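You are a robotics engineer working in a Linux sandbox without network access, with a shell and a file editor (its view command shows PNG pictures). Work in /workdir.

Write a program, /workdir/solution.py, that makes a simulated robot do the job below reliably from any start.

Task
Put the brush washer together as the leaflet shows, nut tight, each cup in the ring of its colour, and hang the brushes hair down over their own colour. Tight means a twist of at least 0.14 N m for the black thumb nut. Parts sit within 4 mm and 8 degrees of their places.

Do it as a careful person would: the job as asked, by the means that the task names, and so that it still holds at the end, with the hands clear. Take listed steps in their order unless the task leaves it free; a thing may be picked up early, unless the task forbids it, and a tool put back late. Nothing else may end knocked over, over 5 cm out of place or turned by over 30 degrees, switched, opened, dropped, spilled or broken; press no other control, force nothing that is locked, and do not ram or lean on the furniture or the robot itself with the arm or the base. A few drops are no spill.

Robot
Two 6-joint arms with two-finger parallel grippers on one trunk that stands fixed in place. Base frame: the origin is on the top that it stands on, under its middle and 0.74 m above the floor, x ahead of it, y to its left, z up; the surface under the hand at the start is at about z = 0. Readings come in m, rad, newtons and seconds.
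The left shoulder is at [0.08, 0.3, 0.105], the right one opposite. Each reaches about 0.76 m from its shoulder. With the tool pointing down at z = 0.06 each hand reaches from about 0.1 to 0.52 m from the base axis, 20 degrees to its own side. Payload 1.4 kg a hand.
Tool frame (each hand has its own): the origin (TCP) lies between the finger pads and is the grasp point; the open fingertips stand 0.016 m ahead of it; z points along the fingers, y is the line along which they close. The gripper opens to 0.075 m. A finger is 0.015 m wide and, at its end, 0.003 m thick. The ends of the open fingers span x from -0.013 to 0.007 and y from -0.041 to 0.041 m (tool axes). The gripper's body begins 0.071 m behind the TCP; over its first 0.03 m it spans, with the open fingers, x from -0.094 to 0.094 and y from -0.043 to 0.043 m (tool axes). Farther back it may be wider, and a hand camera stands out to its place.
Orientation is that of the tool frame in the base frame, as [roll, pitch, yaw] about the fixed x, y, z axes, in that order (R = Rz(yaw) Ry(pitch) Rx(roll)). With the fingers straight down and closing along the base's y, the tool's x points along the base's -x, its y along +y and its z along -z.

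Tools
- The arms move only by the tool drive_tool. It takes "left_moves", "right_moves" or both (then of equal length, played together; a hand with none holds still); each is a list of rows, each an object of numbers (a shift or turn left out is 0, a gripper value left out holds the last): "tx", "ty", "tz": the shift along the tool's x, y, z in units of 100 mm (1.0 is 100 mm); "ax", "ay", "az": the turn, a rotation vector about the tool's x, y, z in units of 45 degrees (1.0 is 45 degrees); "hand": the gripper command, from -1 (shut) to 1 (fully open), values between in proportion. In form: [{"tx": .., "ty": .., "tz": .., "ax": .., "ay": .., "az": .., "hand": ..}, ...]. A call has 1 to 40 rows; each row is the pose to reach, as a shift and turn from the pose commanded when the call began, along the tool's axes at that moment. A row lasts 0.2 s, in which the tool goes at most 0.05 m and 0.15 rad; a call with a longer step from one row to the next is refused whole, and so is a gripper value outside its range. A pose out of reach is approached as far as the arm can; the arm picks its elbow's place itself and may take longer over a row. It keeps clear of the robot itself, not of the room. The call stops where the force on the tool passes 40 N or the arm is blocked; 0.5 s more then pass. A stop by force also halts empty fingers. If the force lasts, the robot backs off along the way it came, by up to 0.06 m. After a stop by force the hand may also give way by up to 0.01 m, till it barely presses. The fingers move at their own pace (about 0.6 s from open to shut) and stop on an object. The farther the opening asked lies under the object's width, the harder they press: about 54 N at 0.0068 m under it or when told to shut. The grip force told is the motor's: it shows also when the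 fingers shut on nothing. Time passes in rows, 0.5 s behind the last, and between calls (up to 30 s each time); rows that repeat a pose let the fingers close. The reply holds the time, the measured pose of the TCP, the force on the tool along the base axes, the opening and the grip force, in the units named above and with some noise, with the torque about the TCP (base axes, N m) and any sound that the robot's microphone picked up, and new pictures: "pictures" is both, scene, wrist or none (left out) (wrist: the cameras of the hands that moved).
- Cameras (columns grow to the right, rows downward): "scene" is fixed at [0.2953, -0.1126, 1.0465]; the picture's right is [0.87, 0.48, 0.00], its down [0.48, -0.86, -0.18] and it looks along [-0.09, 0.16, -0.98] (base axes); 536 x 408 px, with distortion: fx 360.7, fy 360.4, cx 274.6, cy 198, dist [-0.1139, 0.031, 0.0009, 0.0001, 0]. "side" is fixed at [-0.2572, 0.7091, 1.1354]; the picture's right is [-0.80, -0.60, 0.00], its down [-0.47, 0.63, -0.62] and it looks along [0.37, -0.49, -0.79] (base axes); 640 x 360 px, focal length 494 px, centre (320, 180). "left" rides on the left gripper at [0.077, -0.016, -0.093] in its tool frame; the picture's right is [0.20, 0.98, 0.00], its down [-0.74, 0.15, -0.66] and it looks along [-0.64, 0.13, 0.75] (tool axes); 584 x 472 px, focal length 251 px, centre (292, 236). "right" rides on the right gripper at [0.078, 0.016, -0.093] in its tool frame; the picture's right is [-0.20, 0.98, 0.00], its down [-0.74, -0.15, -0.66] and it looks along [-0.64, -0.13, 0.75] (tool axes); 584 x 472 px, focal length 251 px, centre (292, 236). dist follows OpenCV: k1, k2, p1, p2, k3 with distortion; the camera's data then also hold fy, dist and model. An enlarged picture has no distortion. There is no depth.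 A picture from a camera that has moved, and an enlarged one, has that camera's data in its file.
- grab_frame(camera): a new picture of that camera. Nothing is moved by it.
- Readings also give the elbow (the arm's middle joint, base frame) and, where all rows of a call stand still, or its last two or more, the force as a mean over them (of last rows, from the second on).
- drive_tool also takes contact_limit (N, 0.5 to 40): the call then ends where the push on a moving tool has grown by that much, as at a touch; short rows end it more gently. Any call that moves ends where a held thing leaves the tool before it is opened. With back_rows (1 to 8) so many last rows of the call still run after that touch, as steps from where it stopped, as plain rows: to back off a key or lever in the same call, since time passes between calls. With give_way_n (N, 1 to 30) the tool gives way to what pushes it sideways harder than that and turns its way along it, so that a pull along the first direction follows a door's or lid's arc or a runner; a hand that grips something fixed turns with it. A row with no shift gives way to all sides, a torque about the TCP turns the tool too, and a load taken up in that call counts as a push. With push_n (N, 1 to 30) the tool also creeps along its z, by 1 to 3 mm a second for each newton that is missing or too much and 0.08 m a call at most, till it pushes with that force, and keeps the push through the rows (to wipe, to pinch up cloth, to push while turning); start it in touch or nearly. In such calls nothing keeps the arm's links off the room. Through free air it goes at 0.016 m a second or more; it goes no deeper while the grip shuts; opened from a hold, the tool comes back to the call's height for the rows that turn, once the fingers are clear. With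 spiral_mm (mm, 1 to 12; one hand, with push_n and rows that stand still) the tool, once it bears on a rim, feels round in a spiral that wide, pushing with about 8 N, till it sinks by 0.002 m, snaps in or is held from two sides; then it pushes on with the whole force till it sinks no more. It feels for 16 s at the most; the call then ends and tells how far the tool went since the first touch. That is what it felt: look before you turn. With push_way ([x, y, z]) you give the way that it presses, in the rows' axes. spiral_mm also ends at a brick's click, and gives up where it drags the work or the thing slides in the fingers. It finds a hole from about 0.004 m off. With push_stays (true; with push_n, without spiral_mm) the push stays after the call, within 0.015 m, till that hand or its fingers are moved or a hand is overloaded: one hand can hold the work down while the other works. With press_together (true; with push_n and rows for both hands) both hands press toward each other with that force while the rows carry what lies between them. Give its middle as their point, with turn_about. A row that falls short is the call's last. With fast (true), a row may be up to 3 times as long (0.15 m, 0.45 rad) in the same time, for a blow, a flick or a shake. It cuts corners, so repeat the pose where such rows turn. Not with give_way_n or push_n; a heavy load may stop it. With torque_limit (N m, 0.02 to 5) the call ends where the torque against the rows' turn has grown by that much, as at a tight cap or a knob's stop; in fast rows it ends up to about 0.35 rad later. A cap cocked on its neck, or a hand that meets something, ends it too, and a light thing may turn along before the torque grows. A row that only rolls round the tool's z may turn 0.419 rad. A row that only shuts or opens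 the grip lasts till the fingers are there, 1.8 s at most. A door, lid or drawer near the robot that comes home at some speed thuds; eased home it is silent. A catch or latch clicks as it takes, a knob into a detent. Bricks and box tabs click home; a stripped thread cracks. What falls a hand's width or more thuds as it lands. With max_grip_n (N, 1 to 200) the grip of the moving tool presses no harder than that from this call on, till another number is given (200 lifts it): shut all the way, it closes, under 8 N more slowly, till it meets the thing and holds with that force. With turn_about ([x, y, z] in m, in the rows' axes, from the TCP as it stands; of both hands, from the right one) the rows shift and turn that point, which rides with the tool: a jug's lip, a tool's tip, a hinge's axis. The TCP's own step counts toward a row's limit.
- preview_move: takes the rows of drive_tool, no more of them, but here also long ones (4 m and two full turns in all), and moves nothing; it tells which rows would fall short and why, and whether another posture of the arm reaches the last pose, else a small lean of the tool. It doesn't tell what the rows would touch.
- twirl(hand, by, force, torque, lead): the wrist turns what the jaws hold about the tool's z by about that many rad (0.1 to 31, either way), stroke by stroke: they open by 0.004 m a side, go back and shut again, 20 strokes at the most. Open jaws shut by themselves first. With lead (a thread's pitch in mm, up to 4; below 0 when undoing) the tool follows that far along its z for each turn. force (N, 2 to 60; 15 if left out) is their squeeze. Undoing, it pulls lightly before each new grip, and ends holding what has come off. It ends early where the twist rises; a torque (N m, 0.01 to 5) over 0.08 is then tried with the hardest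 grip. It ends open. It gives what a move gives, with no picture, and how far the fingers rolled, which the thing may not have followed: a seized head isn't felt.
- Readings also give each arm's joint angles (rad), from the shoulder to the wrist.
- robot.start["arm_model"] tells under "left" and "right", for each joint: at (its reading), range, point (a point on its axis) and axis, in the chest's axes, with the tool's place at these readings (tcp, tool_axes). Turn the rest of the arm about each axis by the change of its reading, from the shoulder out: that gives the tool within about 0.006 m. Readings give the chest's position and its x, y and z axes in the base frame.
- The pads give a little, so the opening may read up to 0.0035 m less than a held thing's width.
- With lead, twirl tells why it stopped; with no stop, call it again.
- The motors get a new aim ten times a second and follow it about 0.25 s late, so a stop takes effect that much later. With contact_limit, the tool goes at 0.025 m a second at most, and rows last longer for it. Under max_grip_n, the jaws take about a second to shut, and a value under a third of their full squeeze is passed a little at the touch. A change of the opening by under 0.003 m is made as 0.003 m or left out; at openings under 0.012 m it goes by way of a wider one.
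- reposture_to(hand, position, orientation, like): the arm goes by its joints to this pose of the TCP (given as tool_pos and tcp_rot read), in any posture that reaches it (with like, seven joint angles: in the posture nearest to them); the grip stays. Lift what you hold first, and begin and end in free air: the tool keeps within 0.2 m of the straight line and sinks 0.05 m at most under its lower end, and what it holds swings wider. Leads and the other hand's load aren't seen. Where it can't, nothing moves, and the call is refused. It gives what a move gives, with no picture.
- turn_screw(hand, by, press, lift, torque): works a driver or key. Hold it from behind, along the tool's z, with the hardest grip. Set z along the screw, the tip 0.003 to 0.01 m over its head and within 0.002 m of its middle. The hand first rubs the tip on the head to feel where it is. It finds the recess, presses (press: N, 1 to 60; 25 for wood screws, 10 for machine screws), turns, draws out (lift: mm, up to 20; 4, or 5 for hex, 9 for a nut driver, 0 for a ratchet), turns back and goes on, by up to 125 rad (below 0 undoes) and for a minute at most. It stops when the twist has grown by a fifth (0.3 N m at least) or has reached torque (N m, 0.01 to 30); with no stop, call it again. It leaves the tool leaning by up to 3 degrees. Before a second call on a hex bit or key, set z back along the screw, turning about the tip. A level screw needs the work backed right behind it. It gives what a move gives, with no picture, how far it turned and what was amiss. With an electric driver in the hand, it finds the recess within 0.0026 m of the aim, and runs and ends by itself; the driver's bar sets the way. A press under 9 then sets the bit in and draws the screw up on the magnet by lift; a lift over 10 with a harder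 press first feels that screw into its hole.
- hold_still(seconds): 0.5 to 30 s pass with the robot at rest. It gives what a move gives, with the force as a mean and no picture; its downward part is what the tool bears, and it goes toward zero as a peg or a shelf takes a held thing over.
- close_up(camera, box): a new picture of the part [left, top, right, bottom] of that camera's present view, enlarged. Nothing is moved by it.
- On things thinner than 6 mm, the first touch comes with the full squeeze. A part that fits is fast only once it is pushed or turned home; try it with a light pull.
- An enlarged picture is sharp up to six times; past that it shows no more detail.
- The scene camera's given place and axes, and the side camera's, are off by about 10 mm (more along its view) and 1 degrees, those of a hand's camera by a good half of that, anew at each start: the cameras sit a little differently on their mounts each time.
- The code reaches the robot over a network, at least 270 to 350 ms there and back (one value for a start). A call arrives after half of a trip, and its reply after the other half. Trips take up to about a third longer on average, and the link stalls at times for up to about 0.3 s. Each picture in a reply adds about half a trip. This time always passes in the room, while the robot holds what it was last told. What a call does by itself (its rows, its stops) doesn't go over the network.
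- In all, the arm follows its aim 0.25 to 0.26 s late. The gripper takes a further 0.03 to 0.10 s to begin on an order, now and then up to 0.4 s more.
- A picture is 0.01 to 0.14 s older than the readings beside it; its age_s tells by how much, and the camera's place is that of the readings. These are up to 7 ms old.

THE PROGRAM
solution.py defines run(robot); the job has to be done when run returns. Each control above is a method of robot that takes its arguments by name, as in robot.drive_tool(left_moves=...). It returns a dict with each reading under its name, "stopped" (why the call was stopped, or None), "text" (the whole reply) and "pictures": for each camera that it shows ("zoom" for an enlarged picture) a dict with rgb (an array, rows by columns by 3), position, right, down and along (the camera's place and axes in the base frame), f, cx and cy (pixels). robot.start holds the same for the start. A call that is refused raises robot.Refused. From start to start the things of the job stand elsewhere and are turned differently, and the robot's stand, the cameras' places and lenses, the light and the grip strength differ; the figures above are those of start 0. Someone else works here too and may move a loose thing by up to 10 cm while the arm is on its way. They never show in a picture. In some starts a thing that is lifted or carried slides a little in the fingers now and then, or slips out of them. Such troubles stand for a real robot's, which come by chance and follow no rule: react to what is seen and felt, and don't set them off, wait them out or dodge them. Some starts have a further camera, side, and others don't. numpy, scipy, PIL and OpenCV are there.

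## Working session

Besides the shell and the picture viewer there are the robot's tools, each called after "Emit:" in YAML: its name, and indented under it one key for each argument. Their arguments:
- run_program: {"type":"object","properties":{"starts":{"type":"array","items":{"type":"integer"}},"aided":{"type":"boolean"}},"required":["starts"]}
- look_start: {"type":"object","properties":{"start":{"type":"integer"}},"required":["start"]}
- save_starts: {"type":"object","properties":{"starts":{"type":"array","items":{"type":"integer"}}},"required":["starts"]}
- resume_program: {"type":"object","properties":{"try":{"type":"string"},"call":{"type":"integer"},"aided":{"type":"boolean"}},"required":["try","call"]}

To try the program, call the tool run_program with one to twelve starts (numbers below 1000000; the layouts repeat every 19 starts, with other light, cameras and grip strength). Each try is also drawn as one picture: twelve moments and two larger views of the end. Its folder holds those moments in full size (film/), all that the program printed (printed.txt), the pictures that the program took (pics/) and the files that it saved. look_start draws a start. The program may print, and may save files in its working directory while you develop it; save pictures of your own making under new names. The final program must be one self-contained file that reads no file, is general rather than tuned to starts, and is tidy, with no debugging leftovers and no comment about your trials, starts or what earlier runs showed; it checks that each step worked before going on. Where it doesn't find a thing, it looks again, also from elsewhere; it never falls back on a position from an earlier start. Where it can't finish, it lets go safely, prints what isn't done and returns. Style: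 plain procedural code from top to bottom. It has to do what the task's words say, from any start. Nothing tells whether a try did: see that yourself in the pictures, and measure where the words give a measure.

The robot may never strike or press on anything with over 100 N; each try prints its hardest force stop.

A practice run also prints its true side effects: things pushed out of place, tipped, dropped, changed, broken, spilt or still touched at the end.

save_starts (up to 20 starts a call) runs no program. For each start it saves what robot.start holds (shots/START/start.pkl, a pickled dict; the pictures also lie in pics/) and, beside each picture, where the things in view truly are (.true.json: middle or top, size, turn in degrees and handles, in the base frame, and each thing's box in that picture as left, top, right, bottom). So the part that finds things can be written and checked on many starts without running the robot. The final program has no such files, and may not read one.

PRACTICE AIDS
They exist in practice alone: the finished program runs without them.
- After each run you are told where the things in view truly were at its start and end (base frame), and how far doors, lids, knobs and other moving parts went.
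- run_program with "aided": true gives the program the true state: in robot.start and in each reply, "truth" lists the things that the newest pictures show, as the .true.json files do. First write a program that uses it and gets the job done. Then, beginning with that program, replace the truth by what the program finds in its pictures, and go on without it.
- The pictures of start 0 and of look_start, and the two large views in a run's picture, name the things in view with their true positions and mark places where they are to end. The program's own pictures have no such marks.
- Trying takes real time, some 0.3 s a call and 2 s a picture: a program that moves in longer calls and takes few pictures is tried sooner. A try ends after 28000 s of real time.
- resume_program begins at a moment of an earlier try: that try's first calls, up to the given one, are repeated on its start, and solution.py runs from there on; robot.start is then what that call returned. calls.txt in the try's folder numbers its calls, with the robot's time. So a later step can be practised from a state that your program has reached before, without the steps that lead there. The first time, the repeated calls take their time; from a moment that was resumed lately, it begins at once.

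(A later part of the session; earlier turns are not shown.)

```bash
cd /workdir; cat src/6_job.py
```

```text
# ---------------------------------------------------------------- looking round

def rest(hand):
    """Take the arm out of the way; the other goes first if it bars the way."""
    arm = ARMS[hand]
    if np.abs(arm["q"] - RESTS[hand]).max() > 0.1:
        if arm["watches"] and room_between_arms(hand, np.linspace(arm["q"], RESTS[hand], 30)).min() < 0:
            arm["watches"] = False
            rest(other_hand(hand))
        travel(hand, RESTS[hand])


def work_with(hand):
    """Make room for this hand."""
    rest(other_hand(hand))


def survey():
    """Find all things with the scene camera, whose height is taken from the size of the base."""
    for hand in HANDS:
        rest(hand)
    for thing in THINGS.values():
        thing["pose"] = None
    CELL["rack"] = []
    view = scene_view()
    base = search_table(view, "base", unknown_height=True)
    if base is not None:
        view["pose"] = CELL["scene"] = along_sight(view, view["pose"], base[:3, 3], 0.0)
    THINGS["leaflet"]["pose"] = find_leaflet(view)
    find_missing(view)


def find_missing(view):
    """Look in a view of the whole table for the things that have not been found yet."""
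    for kind in ("base", "cup", "grid", "hanger", "brush", "post", "nut"):
        for name, thing in THINGS.items():
            if thing["kind"] == kind and thing["pose"] is None:
                thing["pose"] = search_table(view, name)
        if kind == "brush":
            note_rack()
    note_area()
    dev_survey(view)  #DEV


def tie_frames(hand):
    """Make the scene camera agree with the left arm on where the base is, and the right arm with both."""
    rest(hand)
    base = THINGS["base"]["pose"]
    seen = search_table(scene_view(base[:3, 3]), "base")
    if seen is None or length((base - seen)[:2, 3]) > 0.05 or abs(gap(seen, base)[5]) > 8 * DEG:
        return
    dev_note("align", gap(seen, base) / ([MM] * 3 + [DEG] * 3))  #DEV
    if hand == "left":
        change = level(base) @ np.linalg.inv(level(seen))
        CELL["scene"] = change @ CELL["scene"]
        CELL["rack"] = [(change @ at, *shape) for at, *shape in CELL["rack"]]
        for name, thing in THINGS.items():
            if name != "base" and thing["pose"] is not None:
                thing["pose"] = change @ thing["pose"]
    else:
        arm, change = ARMS[hand], level(seen) @ np.linalg.inv(level(base))
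        arm["origin"] = carry(change, arm["origin"])
        arm["offsets"][0] += heading(change[:3, 0])
        note_pose("base", change @ base)


def looks_round(near):
    """Pictures of the free hands' cameras, of one part of the table after another."""
    spots = grid_of([0.17, 0.32, 0.47], [-0.25, -0.05, 0.15, 0.33, 0.5], [0.0])
    for spot in [near * [1, 1, 0], *spots[length(spots - near).argsort()]]:
        for hand in sorted(HANDS, key=lambda hand: length(spot - SHOULDERS[hand])):
            postures = [] if ARMS[hand]["holds"] else viewpoints(hand, spot, 1, (0.22, 0.35))
            if postures:
                work_with(hand)
                travel(hand, postures[0], WIDEST)
                yield hand_view(hand)
                break


def looks_from_above(near):
    """Pictures of the scene camera with the arms out of the way: of the part round a point, then of all."""
    for hand in HANDS:
        rest(hand)
    yield scene_view(near)
    yield scene_view()


def find(name):
    """Look for a thing that is not where it was; from close by first, if the view from above has misled."""
    thing = THINGS[name]
    last = thing["pose"] if thing["pose"] is not None else thing["last"]
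    near = np.array([0.3, 0.2, 0.0]) if last is None else last[:3, 3] * [1, 1, 0]
    for looks in (looks_from_above, looks_round)[::-1 if len(thing["failed"]) % 3 == 2 else 1]:
        for view in looks(near):
            pose = search_table(view, name)
            thing["fell"] = name != "base" and last is not None
            if pose is not None:
                note_pose(name, pose)
                thing["lost"] = False
                dev_seen(name, pose, pose)  #DEV
                return
    thing["misled"] = []
    raise Trouble(f"the {name} is nowhere to be seen")


def look_at(hand, name):
    """Take the thing's pose from the hand's camera. Returns how far it is from where it was thought to be."""
    thing = THINGS[name]
    kind, before = thing["kind"], thing["pose"]
    margin = grid_of([-0.02, 0.02], [-0.02, 0.02], [0.0])[:, None]
    pose = search_near(framed_view(hand, np.vstack(body_of(kind, before) + margin), 2), name)
    if pose is None:
        thing["lost"] = True
        thing["misled"].append(core_of(kind, before))
        raise Trouble(f"the {name} is not where it was")
    if kind in ("cup", "grid", "nut", "brush"):  # the same all round
        pose = pose @ frame(spin(2, -gap(before, pose)[5]))
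    note_pose(name, pose)
    dev_seen(name, before, pose)  #DEV
    return length(core_of(kind, pose) - core_of(kind, before)) + 0.06 * length(gap(before, pose)[3:])


def grip_pivot(hand):
    """Frame at the grip, in the tool's: z along the held thing, y across the fingers."""
    arm = ARMS[hand]
    axis, origin = arm["grip"][:3, 2], arm["grip"][:3, 3]
    across = np.cross([0, 1, 0], axis) / length(np.cross([0, 1, 0], axis))
    pads = np.array([0, 0, 0.008])
    return frame(np.array([across, np.cross(axis, across), axis]).T, origin + axis * (axis @ (pads - origin)))


def look_in_hand(hand, views, spread):
    """Take from the pictures how the held thing sits in the fingers.

    spread: by how many mm it may be off at the grip: along the fingers, across them and along its axis.
    """
    arm, tool = ARMS[hand], tool_pose(hand)
    thing = THINGS[arm["holds"]]
    sights, solids = [(view, thing) for view in views], known_solids([arm["holds"]])
    if thing["kind"] == "post" and arm["width"] < 0.016:  # it has rolled onto two flats
        arm["grip"] = arm["grip"] @ frame(spin(2, (heading(arm["grip"][1, :3]) % (60 * DEG)) - 30 * DEG))
    pivot, held = tool @ grip_pivot(hand), tool @ arm["grip"]
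    steps, across = np.arange(-0.012, 0.0121, 0.0015), np.arange(-4, 5) * 0.0015 if spread[1] > 2 else [0.0]
    spread = [*spread, 0.7 * spread[1] ** 0.5, 3, GRIPS[thing["kind"]]["twist"]]
    pose, share = fit(sights, held, spread, pivot, solids, reach=4)
    if share < 0.75:
        turns = [spin(1, turn * DEG) for turn in range(-24, 25, 3)]
        turns += [spin(2, turn * DEG) for turn in range(-56, 57, 4) if thing["kind"] == "hanger"]
        shifts = grid_of(steps, across, steps) @ pivot[:3, :3].T
        trials = [(pivot @ frame(turn) @ np.linalg.inv(pivot) @ held, shifts) for turn in turns]
        for start in [start for view in views for start in scan(view, thing, trials, 0.0015, keep=2)]:
            other = fit(sights, start, spread, pivot, solids)
            if other[1] > share + 0.1:
                pose, share = other
    dev_held(hand, views, pose, share, gap(pivot, pose @ np.linalg.inv(held) @ pivot))  #DEV
    if share > 0.4:
        arm["grip"] = np.linalg.inv(tool) @ pose


# ---------------------------------------------------------------- taking and setting down

def check_hold(hand):
    """Raise if the thing has left the fingers."""
    arm = ARMS[hand]
    name = arm["holds"]
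    if name and arm["squeeze"] < 3:
        take_readings(CELL["robot"].hold_still(seconds=1.0))
    if name and arm["width"] < 0.55 * GRIPS[THINGS[name]["kind"]]["width"] * MM:
        THINGS[name].update(last=tool_pose(hand) @ arm["grip"], lost=True, fell=True)
        arm["holds"] = None
        dev_note("SLIP", name, THINGS[name]["last"][:3, 3] / MM)  #DEV
        raise Trouble(f"the {name} has slipped out of the fingers")


def pick(hand, name, grip):
    arm, thing = ARMS[hand], THINGS[name]
    sizes = GRIPS[thing["kind"]]
    work_with(hand)
    tool = thing["pose"] @ np.linalg.inv(grip)
    thing["failed"].append((hand, tool))
    worth, opening = approach_ratings(hand, name, tool[None], False)
    if worth <= 0:
        opening = approach_ratings(hand, name, tool[None], True)[1]
    travel(hand, joints_for(hand, raised(tool, HOVER)), opening)
    off = look_at(hand, name)
    if 0.01 < off <= 0.02:
        slide(hand, raised(thing["pose"] @ np.linalg.inv(grip), HOVER))
        off = look_at(hand, name)
    if off > 0.02:
        thing["failed"].pop()
        thing["fell"] = True
        raise Trouble(f"the {name} has been moved")
    tool = thing["pose"] @ np.linalg.inv(grip)
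    slide(hand, raised(tool, 0.7 * HOVER))
    settle(hand, tool, (2, 2, 2.5))
    if tool_pose(hand)[2, 3] > tool[2, 3] + 0.005:
        slide(hand, raised(tool, HOVER))
        raise Trouble(f"the fingers met something on their way down to the {name}")
    width = set_fingers(hand, 0, sizes["force"])
    dev_note("gripped", name, hand, width / MM, gap(tool, tool_pose(hand)) / ([MM] * 3 + [DEG] * 3), "tilt/lean", np.arcsin(tool[2, :2]) / DEG)  #DEV
    if not -4.5 < width / MM - sizes["width"] < 2:
        set_fingers(hand, opening)
        slide(hand, raised(tool, HOVER))
        thing["fell"] = True
        raise Trouble(f"the fingers have not got the {name}")
    arm.update(holds=name, grip=np.linalg.inv(tool_pose(hand)) @ thing["pose"])
    pivot = grip_pivot(hand)  # the pads centre the thing and set it square
    square = frame(pivot[:3, :3] @ spin(0, np.arcsin(pivot[1, 2])), pivot[:3, 3] * [1, 0, 1])
    arm["grip"] = square @ np.linalg.inv(pivot) @ arm["grip"]
    thing.update(pose=None, fell=False, seated=False, failed=[], misled=[], searches=0, jams=0)
    free = shifted(tool, 0.012 * UP)
    follow(hand, [*straight_line(hand, tool_pose(hand), free), *straight_line(hand, free, raised(tool, HOVER), 0.012)])
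    check_hold(hand)
    look_in_hand(hand, [framed_view(hand, body_of(thing["kind"], tool_pose(hand) @ arm["grip"]))], (2, 0.4, 2))


def let_go(hand):
    """Open the fingers a little and draw them clear of the thing."""
    arm = ARMS[hand]
    thing = THINGS[arm["holds"]]
    thing["pose"], arm["holds"] = tool_pose(hand) @ arm["grip"], None
    set_fingers(hand, min(WIDEST, (GRIPS[thing["kind"]]["width"] + 11) * MM))
    draw_clear(hand)


def lay_down(hand, name):
    """Set the held thing on the table, to take it anew."""
    work_with(hand)
    tool, pose = relay_spot(hand, name, seat_of(name))
    travel(hand, joints_for(hand, shifted(tool, HOVER * UP)))
    slide(hand, shifted(tool, 0.012 * UP))
    stays_over = lower_to(hand, shifted(tool, -0.002 * UP))
    dev_note("laid", name, gap(tool, tool_pose(hand)) / ([MM] * 3 + [DEG] * 3))  #DEV
    if stays_over > 0.012:
        slide(hand, shifted(tool, HOVER * UP))
        CELL["felt"].append(tube(0, 30, 0, 30, frame(p=pose[:3, 3] * [1, 1, 0])))
        raise Trouble("something lies on the spot")
    let_go(hand)
    THINGS[name].update(pose=pose, fell=True)
    look_at(hand, name)


def lower_and_let_go(hand, name):
    """Set the held thing on whatever is right under it."""
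    tool = tool_pose(hand)
    height = lowest_point(THINGS[name]["kind"], tool @ ARMS[hand]["grip"])
    path = straight_line(hand, tool, shifted(tool, -height * UP))
    follow(hand, [ARMS[hand]["q"], *path[joint_room(path) > 0]], contact_limit=8)
    let_go(hand)


def seat_of(name):
    thing = THINGS[name]
    return THINGS[thing["host"]]["pose"] @ thing["seat"]


def place_watcher(hand, name, home, views):
    """Bring the other hand's camera to where it sees the held thing and its seat, from a side that the views lack."""
    arm, watcher, kind = ARMS[hand], other_hand(hand), THINGS[name]["kind"]
    entry, base = carry(seat_of(name), GRIPS[kind]["depth"] * MM * UP), THINGS["base"]["pose"]
    spots = np.vstack([carry(tool_pose(hand) @ arm["grip"], np.array(BULK[kind])[:12, :3] * MM), [entry] * 4])
    edge = carry(base, circle(85, 12, "any", 12)[:, :3] * MM)
    balls = robot_balls(hand, arm["q"], hand_balls(hand, arm["width"]))
    solids = known_solids([name, THINGS[name]["host"]])
    postures = view_postures(watcher, (entry + base[:3, 3]) / 2, (0.26, 0.52), (0, 75), [joints_for(hand, home)])
    scores, ways = np.zeros(len(postures)), np.zeros((len(postures), 3))
    for k, q in enumerate(postures):
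        tool = tool_pose(watcher, q)
        lens = dict(CELL["lenses"][watcher], pose=tool @ ARMS[watcher]["mount"])
        eye, fingers = lens["pose"][:3, 3], placed_balls(tool, hand_balls(watcher, WIDEST - 0.01, camera=False))
        seen = [in_picture(lens, project(lens, points)) & ~hidden(points, eye, in_the_way, np.r_[balls, fingers])
                for points, in_the_way in ((spots, solids), (edge, []))]
        ways[k] = unit(eye - entry)
        scores[k] = (seen[0].mean() * seen[1].mean() * np.clip(0.4 + 1.5 * ways[k, 2], 0, 1)
                     * (1 - 0.08 * length(q - ARMS[watcher]["q"])))
    if views:
        scores *= np.abs(np.sin(heading(ways) - heading(views[-1]["pose"][:3, 3] - entry)))
    else:
        scores *= (scores * np.abs(np.sin(heading(ways)[:, None] - heading(ways)))).max(1, initial=0) ** 0.5
    dev_note("watcher", len(postures), scores.max(initial=0))  #DEV
    if scores.max(initial=0) > 0.1:
        travel(watcher, postures[scores.argmax()], WIDEST)
        ARMS[watcher]["watches"] = True


def watcher_view(hand, points):
    """A picture of the watching hand's camera, whose place is taken from the washer in it; None if that fails."""
    watcher, base = other_hand(hand), THINGS["base"]
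    if not ARMS[watcher]["watches"]:
        return None
    view = framed_view(watcher, np.vstack([points, carry(base["pose"], circle(80, 12, "any", 8)[:, :3] * MM)]))
    seen = search_near(view, "base", loose=True)
    if seen is None:
        return None
    dev_note("watched", DEV["best"][2], gap(base["pose"], seen) / ([MM] * 3 + [DEG] * 3))  #DEV
    return dict(view, pose=base["pose"] @ np.linalg.inv(seen) @ view["pose"])


def own_view(hand, point):
    """A picture of the working hand's camera, from which the washer's pose is taken; None if it is not in it."""
    view = hand_view(hand, point, 1.15)
    seen = search_near(view, "base")
    if seen is None or length(gap(THINGS["base"]["pose"], seen)[3:]) > 5 * DEG:
        return None
    dev_seen("base", THINGS["base"]["pose"], seen)  #DEV
    note_pose("base", seen)
    return view


def sight_seat(hand, name, home):
    """Look at the washer and the held thing together, from two sides if possible."""
    arm, thing, tool = ARMS[hand], THINGS[name], tool_pose(hand)
    thing["pose"] = tool @ arm["grip"]
    try:
        middle = (seat_of(name)[:3, 3] + THINGS["base"]["pose"][:3, 3] + 2 * tool[:3, 3]) / 4
        own = None if thing["kind"] == "brush" else own_view(hand, middle)  # over a brush the fingers hide the washer
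        views = [own] if own else []
        for count in range(3):
            if len(views) < 2 and (count or not ARMS[other_hand(hand)]["watches"]):
                place_watcher(hand, name, home, views)
            if len(views) < 2:
                views += filter(None, [watcher_view(hand, body_of(thing["kind"], thing["pose"]))])
        if not views:
            THINGS["base"]["lost"] = True
            raise Trouble("the washer is not where it was")
        grip_point = (tool @ grip_pivot(hand))[:3, 3]
        close = [framed_view(hand, body_of(thing["kind"], thing["pose"]))] if own else []
        look_in_hand(hand, views + close, (2, 1, 2) if own else (5, 5, 4))
        thing["pose"] = tool @ arm["grip"]
        if thing["host"] != "base":
            refit_part(thing["host"], views)
        if not own:  # what seems a shift in the fingers is one between arm and washer
            shift = (grip_point - (tool @ grip_pivot(hand))[:3, 3]) * [1, 1, 0]
            arm["grip"] = np.linalg.inv(tool) @ shifted(thing["pose"], shift)
            note_pose("base", shifted(THINGS["base"]["pose"], shift))
    finally:
        thing["pose"] = None


def refit_part(name, views):
    """Take from the views how a seated part stands within its play."""
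    part = THINGS[name]
    fits = [fit([(view, part) for view in views], part["pose"] @ frame(spin(2, turn * DEG)),
                [1.5, 1.5, 1, 0.5, 0.5, 3], solids=known_solids([name]), reach=4)
            for turn in ((0, -5, 5, -10) if part["kind"] == "hanger" else [0])]
    pose, share = max(fits, key=lambda item: item[1])
    dev_checked(views, name, pose, share, np.r_[(pose - part["pose"])[:3, 3], gap(part["pose"], pose)[5]])  #DEV
    if share > SEATED_FITS[part["kind"]]:
        part["pose"] = pose


def bring_over_seat(hand, name):
    """Hold the thing just over its seat. Returns the tool's pose with the thing home."""
    arm, sizes, planned = ARMS[hand], GRIPS[THINGS[name]["kind"]], seat_of(name)
    tool, depth = best_seat_pose(hand, name, planned, arm["grip"])[1], sizes["depth"] * MM
    turn = np.linalg.inv(planned) @ tool @ arm["grip"]
    work_with(hand)
    travel(hand, joints_for(hand, within_reach(hand, shifted(tool, (depth + 0.02) * UP))))
    for allowed in (1, 1, 1.4, 2, 3):
        sight_seat(hand, name, tool)
        check_hold(hand)
        seat = seat_of(name)
        if sizes["turns"] > 10:  # a round thing need not turn with its seat
            seat = frame(planned[:3, :3], seat[:3, 3])
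        tool = level(seat, seat[2, 3]) @ turn @ np.linalg.inv(arm["grip"])
        above = shifted(tool, (depth + 0.005) * UP)
        off = gap(tool_pose(hand) @ arm["grip"], above @ arm["grip"])
        dev_note("over", name, off / ([MM] * 3 + [DEG] * 3))  #DEV
        if length(off[:2]) > 0.02 or length(off[3:]) > 12 * DEG:
            raise Trouble(f"the {name} is far from its seat")
        if (room_between_arms(hand, joints_for(hand, np.array([above, tool]))) < 0.04).any():
            travel(other_hand(hand), RESTS[other_hand(hand)])
        if max(length(off[:2]) / 0.002, abs(off[2]) / 0.005, length(off[3:]) / (2.5 * DEG)) < allowed:
            return tool
        settle(hand, within_reach(hand, above), (1.2, 1.2, 2.5))
    raise Trouble(f"the {name} does not come to rest over its seat")


def insert(hand, name):
    """Lower the held thing into its seat, trying round about where it does not go in, and let go of it."""
    kind = THINGS[name]["kind"]
    depth = GRIPS[kind]["depth"] * MM
    aim = tool = bring_over_seat(hand, name)
    seat = (tool @ ARMS[hand]["grip"])[:3, 3]
    wiggle = 2.5 * DEG * (GRIPS[kind]["turns"] < 10)
    tries = [(spin(2, 2.4 * k)[:, 0] * 0.7 * (k + 1.5) ** 0.5 * MM, (k % 3 - 1) * wiggle) for k in range(14)]
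    for stage, height in enumerate((*np.arange(depth - 0.01, 0.004, -0.015), -0.003)):
        while lower_to(hand, shifted(aim, height * UP)) > 0.0058:
            lifted = (tool_pose(hand)[2, 3] - tool[2, 3] + 0.004) * UP
            dev_note("blocked", name, height / MM, (tool_pose(hand) - tool)[:3, 3] / MM, np.array(DEV["reply"][hand + "_ft_force"]))  #DEV
            if not tries or kind == "grid" and 0.012 < lifted[2] < depth - 0.002:  # halfway in, it must be askew
                slide(hand, within_reach(hand, shifted(tool, (depth + 0.015) * UP)))
                raise Trouble(f"the {name} does not go into its seat")
            above, (aside, turn) = shifted(aim, lifted), tries.pop(0)
            aim = shifted(turned_about(tool, seat, turn), aside)
            follow(hand, [*straight_line(hand, tool_pose(hand), above, 0.003), joints_for(hand, shifted(aim, lifted))])
        if kind == "brush" and stage == 1:
            aside = true_hanger(name)
            aim, tool = shifted(aim, aside), shifted(tool, aside)
            slide(hand, shifted(aim, height * UP), 0.003)
    dev_note("lowered", name, (tool_pose(hand) - tool)[:3, 3] / MM, np.array(DEV["reply"][hand + "_ft_force"]))  #DEV
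    let_go(hand)
    check_seated(hand, name)


def true_hanger(brush):
    """The hanger has play on its post. Returns the shift of a brush in its hole that turns it square over the cups."""
    hanger, before = THINGS["hanger"], seat_of(brush)
    twist = gap(hanger["pose"], THINGS["base"]["pose"])[5]
    dev_note("twist", twist / DEG)  #DEV
    hanger["pose"] = hanger["pose"] @ frame(spin(2, twist))
    return (seat_of(brush) - before)[:3, 3] * [1, 1, 0]


def lower_to(hand, goal):
    """Go down to the goal. Returns by how much the tool stays over it."""
    slide(hand, goal, 0.004)
    check_hold(hand)
    return tool_pose(hand)[2, 3] - goal[2, 3]


def is_seated(name, views):
    """Whether the views show the thing in its seat; a brush hangs with more play, and one good view of it will do."""
    thing, seat = THINGS[name], seat_of(name)
    trials, steps = [(views, seat, SEATED_FITS[thing["kind"]])], np.arange(-4, 5) * 0.002
    if thing["kind"] == "brush":
        trials += [([view], start, 0.65) for view in views
                   for start in scan(view, thing, [(seat, grid_of(steps, steps, [0.0]))], 0.002, keep=1)]
    for some, start, enough in trials:
        pose, share = fit([(view, thing) for view in some], start, [2] * 5 + [3 * (GRIPS[thing["kind"]]["turns"] < 10)],
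                          solids=known_solids([name]), reach=4)
        off = np.r_[pose[:3, 3] - start[:3, 3], np.arccos(min(1, pose[2, 2]))]
        dev_checked(some, name, pose, share, off)  #DEV
        if share > enough and length(off[:3]) < 0.004 and off[3] < 7 * DEG:
            return True
    return False


def check_seated(hand, name):
    """See that the thing is in its seat: from where the hands are, and if in doubt from other sides too."""
    thing = THINGS[name]
    thing.update(pose=seat_of(name), seated=False)
    middle = core_of(thing["kind"], thing["pose"])
    views = [own_view(hand, middle), watcher_view(hand, body_of(thing["kind"], thing["pose"]))]
    seated = is_seated(name, [view for view in views if view])
    if not seated:
        work_with(hand)
        for q in viewpoints(hand, middle / [1, 1, 2], 3, (0.22, 0.32)):
            if not seated:
                travel(hand, q, WIDEST)
                thing["pose"] = seat_of(name)
                seated = is_seated(name, [view for view in [own_view(hand, middle)] if view])
    thing.update(pose=seat_of(name), seated=seated, lost=not seated, fell=not seated)
    if not seated:
        raise Trouble(f"the {name} is not in its seat")


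def fit_in(name):
    """Take a thing to its seat, or to a spot from which it can be taken there."""
    thing, hand = THINGS[name], holder_of(name)
    if name == "nut":
        thing["seat"] = NUT_SET
    if hand is None:
        if thing["lost"] or thing["pose"] is None:
            thing["searches"] += 1
            if thing["fell"] and thing["searches"] % 4 == 3:  # it may have dropped into its seat
                return check_seated(HANDS[thing["searches"] // 4 % 2], name)
            find(name)
        worth, hand, grip = best_grasp(name, thing["pose"], seat_of(name))
        if worth < DETOUR:
            by_way_of_table = best_grasp(name, thing["pose"], None)
            if DETOUR * by_way_of_table[0] > worth:
                _, hand, grip = by_way_of_table
        if hand is None:
            thing["lost"] = True
            raise Trouble(f"no hand can take the {name}")
        pick(hand, name, grip)
    dev_mark("holding " + name)  #DEV
    if thing["jams"] < 3 and best_seat_pose(hand, name, seat_of(name), ARMS[hand]["grip"])[0] > 0:
        thing["jams"] += 1
        insert(hand, name)
    else:
        lay_down(hand, name)


def holder_of(name):
    return next((hand for hand in HANDS if ARMS[hand]["holds"] == name), None)


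def turn_nut(hand, stroke):
    """Grip the nut, turn it through the stroke and go back. Returns the turn, and whether the twist ended it."""
    arm, sizes = ARMS[hand], GRIPS["nut"]
    path = joints_for(hand, stroke)
    gripped = abs(set_fingers(hand, 0, sizes["force"]) / MM - sizes["width"]) < 4
    stop = gripped and follow(hand, path[1:], torque_limit=NUT_TWIST)
    reached = length(path - arm["q"]).argmin()
    dev_note("stroke", reached, len(path), stop, np.array(DEV["reply"][hand + "_moment"]) * 10, np.array(DEV["reply"][hand + "_ft_force"]), (tool_pose(hand) - stroke[reached])[:3, 3] / MM)  #DEV
    set_fingers(hand, sizes["open"] * MM)
    if not gripped:
        slide(hand, within_reach(hand, shifted(stroke[0], 0.04 * UP)))
        check_seated(hand, "nut")
        raise Trouble("the fingers have not got the nut")
    if stop:
        renew_aim(hand)
    follow(hand, [*path[reached:0:-2], path[0]], fast=True)
    return abs(gap(stroke[0], stroke[reached])[5]), bool(stop) and "torque" in stop


def tighten(name):
    """Run the nut down its thread until it twice resists the full twist from the start of a stroke."""
    nut = THINGS[name]
    hand, stroke = best_stroke(THINGS["hanger"]["pose"] @ NUT_HOME)
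    work_with(hand)
    planned = seat_of(name)
    ARMS[hand]["grip"] = np.linalg.inv(stroke[0]) @ planned
    travel(hand, joints_for(hand, within_reach(hand, shifted(stroke[0], 0.04 * UP))), GRIPS["nut"]["open"] * MM)
    if look_at(hand, "base") > 0.02:
        raise Trouble("the washer has been moved")
    stroke = shifted(stroke, (seat_of(name) - planned)[:3, 3])
    settle(hand, stroke[0], (1.5, 1.5, 2.5))
    firm = turned = 0
    while firm < 2 and turned < 60:
        turn, twisted = turn_nut(hand, stroke)
        firm, turned = (firm + 1) * (twisted and turn < 0.4), turned + max(turn, 0.5)
        nut["seat"] = frame(p=np.maximum(nut["seat"][:3, 3] - NUT_PITCH * turn / (2 * np.pi) * UP, NUT_HOME[:3, 3]))
    dev_note("turned", turned)  #DEV
    slide(hand, within_reach(hand, shifted(stroke[0], 0.04 * UP)))
    if firm < 2:
        raise Trouble("the nut does not get tight")
    nut["seat"] = NUT_HOME
    check_seated(hand, name)
    CELL["tight"] = True


# ---------------------------------------------------------------- the job

def start_up(robot):
    cv2.setNumThreads(1)
    pictures = robot.start["pictures"]
    CELL.update(robot=robot, rng=np.random.default_rng(0), rack=[], felt=[], area=np.zeros((1, 3)), tight=False,
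                scene=camera_pose(pictures["scene"]),
                lenses={camera: lens_of(picture) for camera, picture in pictures.items()})
    for hand in HANDS:
        ARMS[hand] = dict(offsets=np.zeros(6), origin=SHOULDERS[hand], holds=None, grip=None, watches=False)
    take_readings(robot.start)
    for hand in HANDS:
        mount = np.linalg.inv(tool_pose(hand)) @ camera_pose(pictures[hand])
        ARMS[hand].update(told_mount=mount, mount=mount)
        forget_aim(hand)

    def add(name, kind, colour=None, host=None, seat=None):
        THINGS[name] = dict(kind=kind, colour=colour, host=host, seat=seat, pose=None, last=None,
                            lost=False, fell=False, seated=False, failed=[], misled=[], searches=0, jams=0)

    add("leaflet", "leaflet")
    add("base", "base")
    for k, colour in enumerate(COLOURS):
        add(f"{colour} cup", "cup", colour, "base", around(k, 52) @ frame(p=[0, 0, 0.012]))
    for k, colour in enumerate(COLOURS):
        add(f"grid for the {colour} cup", "grid", None, "base", around(k, 52) @ frame(p=[0, 0, 0.016]))
    add("post", "post", None, "base", frame(p=[0, 0, 0.012]))
    add("hanger", "hanger", None, "post", frame(p=[0, 0, 0.094]))
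    add("nut", "nut", None, "hanger", NUT_SET)
    for k, colour in enumerate(COLOURS):
        for which, side in zip(("first", "second"), (-1, 1) if k < 2 else (1, -1)):
            seat = around(k, 52) @ frame(p=[0, side * 0.015, -0.0615])
            add(f"{which} {colour} brush", "brush", colour, "hanger", seat)


def calibrate(hand):
    work_with(hand)
    if THINGS["base"]["pose"] is None or THINGS["base"]["lost"]:
        find("base")
    THINGS["base"]["lost"] = True
    calibrate_camera(hand)
    calibrate_arm(hand)
    THINGS["base"]["lost"] = False


def prepare():
    survey()
    for hand in HANDS:
        if not any(attempt(f"calibrate the {hand} arm", calibrate, hand) for _ in range(4)):
            raise Trouble(f"the {hand} arm is not calibrated")
        if any(thing["host"] and thing["pose"] is None for thing in THINGS.values()):
            find_missing(scene_view())  # the resting arm may have covered them
        tie_frames(hand)
```

```bash
cd /workdir; cat src/7_run.py src/5_plan.py
```

```text
def steps_left():
    """What is still to do, in the leaflet's order: (what in words, function, thing)."""
    steps = []
    for name, thing in THINGS.items():
        if thing["host"] and not thing["seated"]:
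            steps.append((f"fit in the {name}", fit_in, name))
        if name == "nut" and not CELL["tight"]:
            steps.append(("tighten the nut", tighten, name))
    return steps


def attempt(words, step, *arguments):
    """Do a step, and say so if it does not work. Returns whether it did."""
    try:
        step(*arguments)
        return True
    except (Trouble, ValueError, IndexError) as trouble:
        print(f"Trying to {words}: {trouble}.")
        dev_trouble(arguments[-1] if arguments else "", trouble)  #DEV
        return False


def take_step(step, name):
    for hand in HANDS:
        if ARMS[hand]["watches"]:
            rest(hand)
    if THINGS["base"]["lost"]:
        find("base")
    step(name)


def assemble():
    """Work at the first step that is left until none is, or until one has been tried too often."""
    tried = []
    while steps_left() and tried.count(steps_left()[0]) < 20:
        words, step, name = steps_left()[0]
        tried.append((words, step, name))
        dev_mark(words)  #DEV
        attempt(words, take_step, step, name)


def clear_hands():
    """Put down what is still held, and take the arms out of the way."""
    for hand in HANDS:
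        for step in (lay_down, lay_down, lower_and_let_go):
            if ARMS[hand]["holds"]:
                attempt("put down what is held", step, hand, ARMS[hand]["holds"])
    for hand in HANDS * 2:
        attempt(f"rest the {hand} arm", rest, hand)


def run(robot):
    start_up(robot)
    if any(attempt("get to know the table", prepare) for _ in range(3)):
        assemble()
    clear_hands()
    print("Not done: " + ", ".join(words for words, *_ in steps_left()) if steps_left() else "All done.")
# ---------------------------------------------------------------- grasps

# at: places of the grip on the thing's axis; spare: others, to move it on the table;
# below: how far the fingertips reach under the grip;
# width and open: finger opening on the thing and on the way to it; force: squeeze in N;
# depth: how far the thing goes into its seat; turns: its equal turns about its axis;
# twist: how many degrees it may turn about that axis as the fingers close;
# slack: how many degrees short of a stance it may be let go, to tip into it by itself.
GRIPS = {
    "cup": dict(at=[35], spare=[12], below=11, width=54, open=75, force=14,
                depth=7, turns=24, twist=0, slack=18),
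    "grid": dict(at=[47], spare=[], below=8, width=12, open=30, force=45,
                 depth=41, turns=24, twist=0, slack=35),
    "post": dict(at=[80, 68], spare=[45, 15], below=6, width=18.4, open=38, force=45,
                 depth=24, turns=6, twist=8, slack=0),
    "hanger": dict(at=[16.5], spare=[], below=5, width=31.5, open=50, force=35,
                   depth=32, turns=3, twist=3, slack=0),
    "nut": dict(at=[11], spare=[], below=5.5, width=28, open=46, force=25,
                depth=6, turns=24, twist=0, slack=18),
    "brush": dict(at=[94, 132], spare=[58, 30], below=7, width=10.5, open=24, force=30,
                  depth=71.5, turns=36, twist=0, slack=0),
}
HOVER = 0.065
DETOUR = 0.04  # what a grasp is worth that only serves to set the thing down anew
NUT_SET = frame(p=[0, 0, 0.026])  # the nut over the hanger: set on its stud, and tight
NUT_HOME = frame(p=[0, 0, 0.020])
NUT_PITCH = 0.001
NUT_TWIST = 0.22  # N m


def holding_poses(kind, pose, yaw, tilt, at):
    """Tool poses with these headings and tilts that hold the thing at these places on its axis."""
    R = pointing_down(yaw, tilt)
    points = pose[:3, 3] + at[:, None] * pose[:3, 2]
    below = np.minimum(GRIPS[kind]["below"] * MM, points[:, 2] - 0.002)
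    bite = 0.016 - (below - 0.0062 * np.abs(np.sin(tilt))) / np.cos(tilt)
    return frame(R, points - bite[:, None] * R[:, :, 2])


def grasp_poses(kind, pose, to_table):
    """Tool poses that hold the thing where it stands or lies, and how plain each is, from 0 to 1."""
    sizes, usual = GRIPS[kind], stance_of(kind, pose) == LOOKS[kind]["stances"][0]
    yaws = heading(pose[:3, 2]) * (abs(pose[2, 2]) < 0.995) + np.arange(0, 360, 180 if is_lying(pose) else 15) * DEG
    if kind == "hanger":  # its hub has six flats
        yaws = heading(pose[:3, 0]) + np.arange(6) * 60 * DEG
    tilts = np.arange(-45, 56, 5) if is_lying(pose) or not usual else np.array([0, 8, 16, 24, 32, 40, -12])
    places = sizes["at"] + sizes["spare"] * (to_table or not usual)
    leans = np.arange(-36, 37, 12) if kind == "brush" and is_lying(pose) else [0]
    yaw, tilt, at, lean = grid_of(yaws, tilts * DEG, places, np.multiply(leans, DEG)).T
    poses = pose @ frame(spin(2, lean)) @ np.linalg.inv(pose) @ holding_poses(kind, pose, yaw, tilt, at * MM)
    balls = placed_balls(poses, hand_balls("left", (sizes["width"] + 2) * MM, camera=False))
    along = 0.003 * pose[:3, 2] * (kind == "brush")  # its collar has to stay clear of the fingers
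    fits = room_for(balls, solids_of(kind, shifted(pose, along))) > -0.001
    askew = np.abs(poses[:, :3, 1] @ pose[:3, 2])
    plain = 1 - 0.6 * np.abs(lean) - 0.3 * np.abs(tilt) * (not is_lying(pose)) - 2 * askew
    return poses[fits], (plain * np.where(np.isin(at, sizes["at"]) | (not usual), 1, 0.5))[fits]


def approach_ratings(hand, name, poses, narrow):
    """How well the hand can come down on the thing in each pose, and its opening for that.

    narrow: the fingers are only just open, and may graze what the thing lies against.
    """
    sizes = GRIPS[THINGS[name]["kind"]]
    if narrow:
        return 0.3 * rating(hand, poses, (0, 0.025, HOVER), sizes["width"] * MM, [name]), (sizes["width"] + 9) * MM
    return rating(hand, poses, (0, 0.025, HOVER), sizes["open"] * MM, [name]), sizes["open"] * MM


def rating(hand, poses, rises, opening, without, margin=0.02):
    """How well the hand can work at each pose and at these heights over it; under 0 it cannot."""
    q = np.stack([joints_for(hand, raised(poses, rise)) for rise in rises])
    bent = np.nan_to_num(q[..., 2]).min(0) - STRETCHED
    score = np.minimum((joint_room(q).min(0) - margin) / 0.2, bent / 0.7).clip(max=1)
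    for row in q:
        able = np.flatnonzero(score > 0)
        if len(able):
            free = clearances(hand, row[able], opening, without=without, alone=True).min(1)
            score[able] = np.minimum(score[able], 0.1 + free / 0.01)
    return score


def best_seat_pose(hand, name, seat, grip):
    """Best of the thing's equal turns in which to set it into its seat: (rating, tool pose)."""
    kind = THINGS[name]["kind"]
    sizes = GRIPS[kind]
    poses = seat @ frame(spin(2, np.arange(sizes["turns"]) * 2 * np.pi / sizes["turns"])) @ np.linalg.inv(grip)
    top = sizes["depth"] * MM + 0.008
    score = rating(hand, poses, (0, top / 2, top), (sizes["width"] + 11) * MM, [name])
    if kind in ("post", "brush"):  # better with room to draw the hand back
        back = rating(hand, poses @ frame(p=[0, 0, -0.03]), [0.0], (sizes["width"] + 11) * MM, [name])
        score = np.where(back > 0, score, 0.3 * score)
    to_middle = THINGS["base"]["pose"][:2, 3] - seat[:2, 3]
    score = np.where(score > 0, score + 0.02 * (1 - poses[:, :2, 0] @ to_middle / 0.3), score)
    return score.max() * (kind in ("post", "brush") or grip[2, 2] < -0.73), poses[score.argmax()]


def setting_down(kind, grip, stance, yaws):
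    """For each heading of the tool: its pose to let the held thing go over the origin, and the thing's pose
    at rest; and how far the thing has to drop because the fingers meet the table first."""
    held = np.arctan2(-grip[0, 2], -grip[2, 2])
    tilt = held - np.copysign(stance * DEG, held)
    slack = GRIPS[kind]["slack"] * DEG
    short = tilt - np.clip(tilt - np.clip(tilt, -20 * DEG, 30 * DEG), -slack, slack)
    tools, rests = (frame(pointing_down(yaws, angle)) for angle in (short, tilt))
    tools = shifted(tools, onto_table(kind, tools @ grip))
    balls = placed_balls(tools, hand_balls("left", GRIPS[kind]["width"] * MM, camera=False))
    drop = (0.001 + balls[..., 3] - balls[..., 2]).max().clip(0)
    return shifted(tools, drop * UP), shifted(rests @ grip, onto_table(kind, rests @ grip)), drop


def ways_down(kind, grip):
    """The stances in which the thing, held like this, can be set on the table, each with a rating."""
    ways = []
    for rank, stance in enumerate(LOOKS[kind]["stances"]):
        tool, _, drop = setting_down(kind, grip, stance, 0.0)
        if drop < 0.006 and tool[2, 2] < -0.55:
            ways.append((0.3 ** rank * tool[2, 2] ** 2 * (1 - 100 * drop), stance))
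    return sorted(ways)[::-1]


def within_reach(hand, tool):
    """The pose, or one with the held thing in the same place and the tool tilted until the arm can reach it."""
    grip = ARMS[hand]["grip"]
    point = (tool @ grip)[:3, 3]
    sideways = np.cross(point - SHOULDERS[hand], UP) / length((point - SHOULDERS[hand])[:2])
    for tilt in np.arange(0, 26) * DEG:
        pose = frame(p=point) @ nudge(np.r_[0, 0, 0, tilt * sideways]) @ frame(p=-point) @ tool
        if joint_room(joints_for(hand, pose)) > 0.005:
            return pose
    raise Trouble("the pose is out of reach")


def best_grasp(name, pose, seat):
    """Best way to take a thing from its pose to a seat, or else to the table: (rating, hand, pose in the tool)."""
    kind = THINGS[name]["kind"]
    poses, plain = grasp_poses(kind, pose, seat is None)
    grips = np.linalg.inv(poses) @ pose
    best = (0, None, None)
    for hand in HANDS:
        score = plain * np.max([approach_ratings(hand, name, poses, narrow)[0] for narrow in {False, seat is None}], 0)
        for failed_hand, tool in THINGS[name]["failed"]:
            score[(length(gap(tool, poses) * [8, 8, 8, 1, 1, 1]) < 0.5) & (failed_hand == hand)] *= 0.3
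        tried = set()
        for k in np.argsort(-score):
            if score[k] <= best[0]:
                break
            axis = tuple(grips[k, :3, 2:].round(3).ravel())
            if axis in tried and GRIPS[kind]["turns"] > 6:
                continue
            tried.add(axis)
            if seat is None:
                onward = max([worth for worth, _ in ways_down(kind, grips[k])], default=0)
            else:
                onward = min(1, best_seat_pose(hand, name, seat, grips[k])[0])
            best = max(best, (score[k] * onward, hand, grips[k]), key=lambda item: item[0])
    return best


def best_stroke(pose):
    """The hand and the tool poses for a long clockwise turn round the nut, with little tilt."""
    best = (0, None, None)
    for hand in HANDS:
        for tilt in np.array([0, 5, 10, 16, 24, -8, -16]) * DEG:
            poses = holding_poses("nut", pose, *grid_of(-np.arange(80) * 0.12, tilt, GRIPS["nut"]["at"][0] * MM).T)
            able = rating(hand, poses, [0.0], GRIPS["nut"]["open"] * MM, ["nut"], margin=0.04) > 0
            for run in np.split(np.arange(len(poses)), np.flatnonzero(np.diff(able)) + 1):
                run = run[max(0, len(run) // 2 - 13):][:26]
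                best = max(best, (able[run].sum() * (1 - abs(tilt)), hand, poses[run]), key=lambda item: item[0])
    if best[0] < 4:
        raise Trouble("no hand can turn the nut")
    return best[1:]


def relay_spot(hand, name, seat):
    """Where to set the held thing down so that it can be taken further: (tool pose, the thing's pose at rest)."""
    kind, grip = THINGS[name]["kind"], ARMS[hand]["grip"]
    places = grid_of(np.arange(0.14, 0.5, 0.02), np.arange(-0.15, 0.46, 0.02), [0.0])[:, None]
    best = (0, None, None)
    for worth, stance in ways_down(kind, grip):
        tools, rests = (shifted(poses, places).reshape(-1, 4, 4)
                        for poses in setting_down(kind, grip, stance, np.arange(24) * 15 * DEG)[:2])
        able = np.flatnonzero((joint_room(joints_for(hand, tools)) > 0.1) & (beyond_area(core_of(kind, rests)) < -0.03))
        able = CELL["rng"].permutation(able)[:1500]
        able = able[room_of(name, rests[able]) > 0.022][:200] if len(able) else able
        scores = rating(hand, tools[able], (0, 0.03, HOVER), (GRIPS[kind]["width"] + 11) * MM, [name])
        for score, k in sorted(zip(scores[scores > 0].round(1), able[scores > 0]), key=lambda item: -item[0])[:40]:
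            if worth * score > best[0]:
                onward = best_grasp(name, rests[k], seat)[0] or 0.03 * best_grasp(name, rests[k], None)[0]
                best = max(best, (worth * score * onward, tools[k], rests[k]), key=lambda item: item[0])
            if best[0] > 0.6 * worth * score:
                break
    if best[1] is None:
        raise Trouble(f"there is no place to lay the {name} down")
    dev_note("relay", name, best[0], best[2][:3, 3] / MM, best[2][:3, 2])  #DEV
    return best[1:]
```

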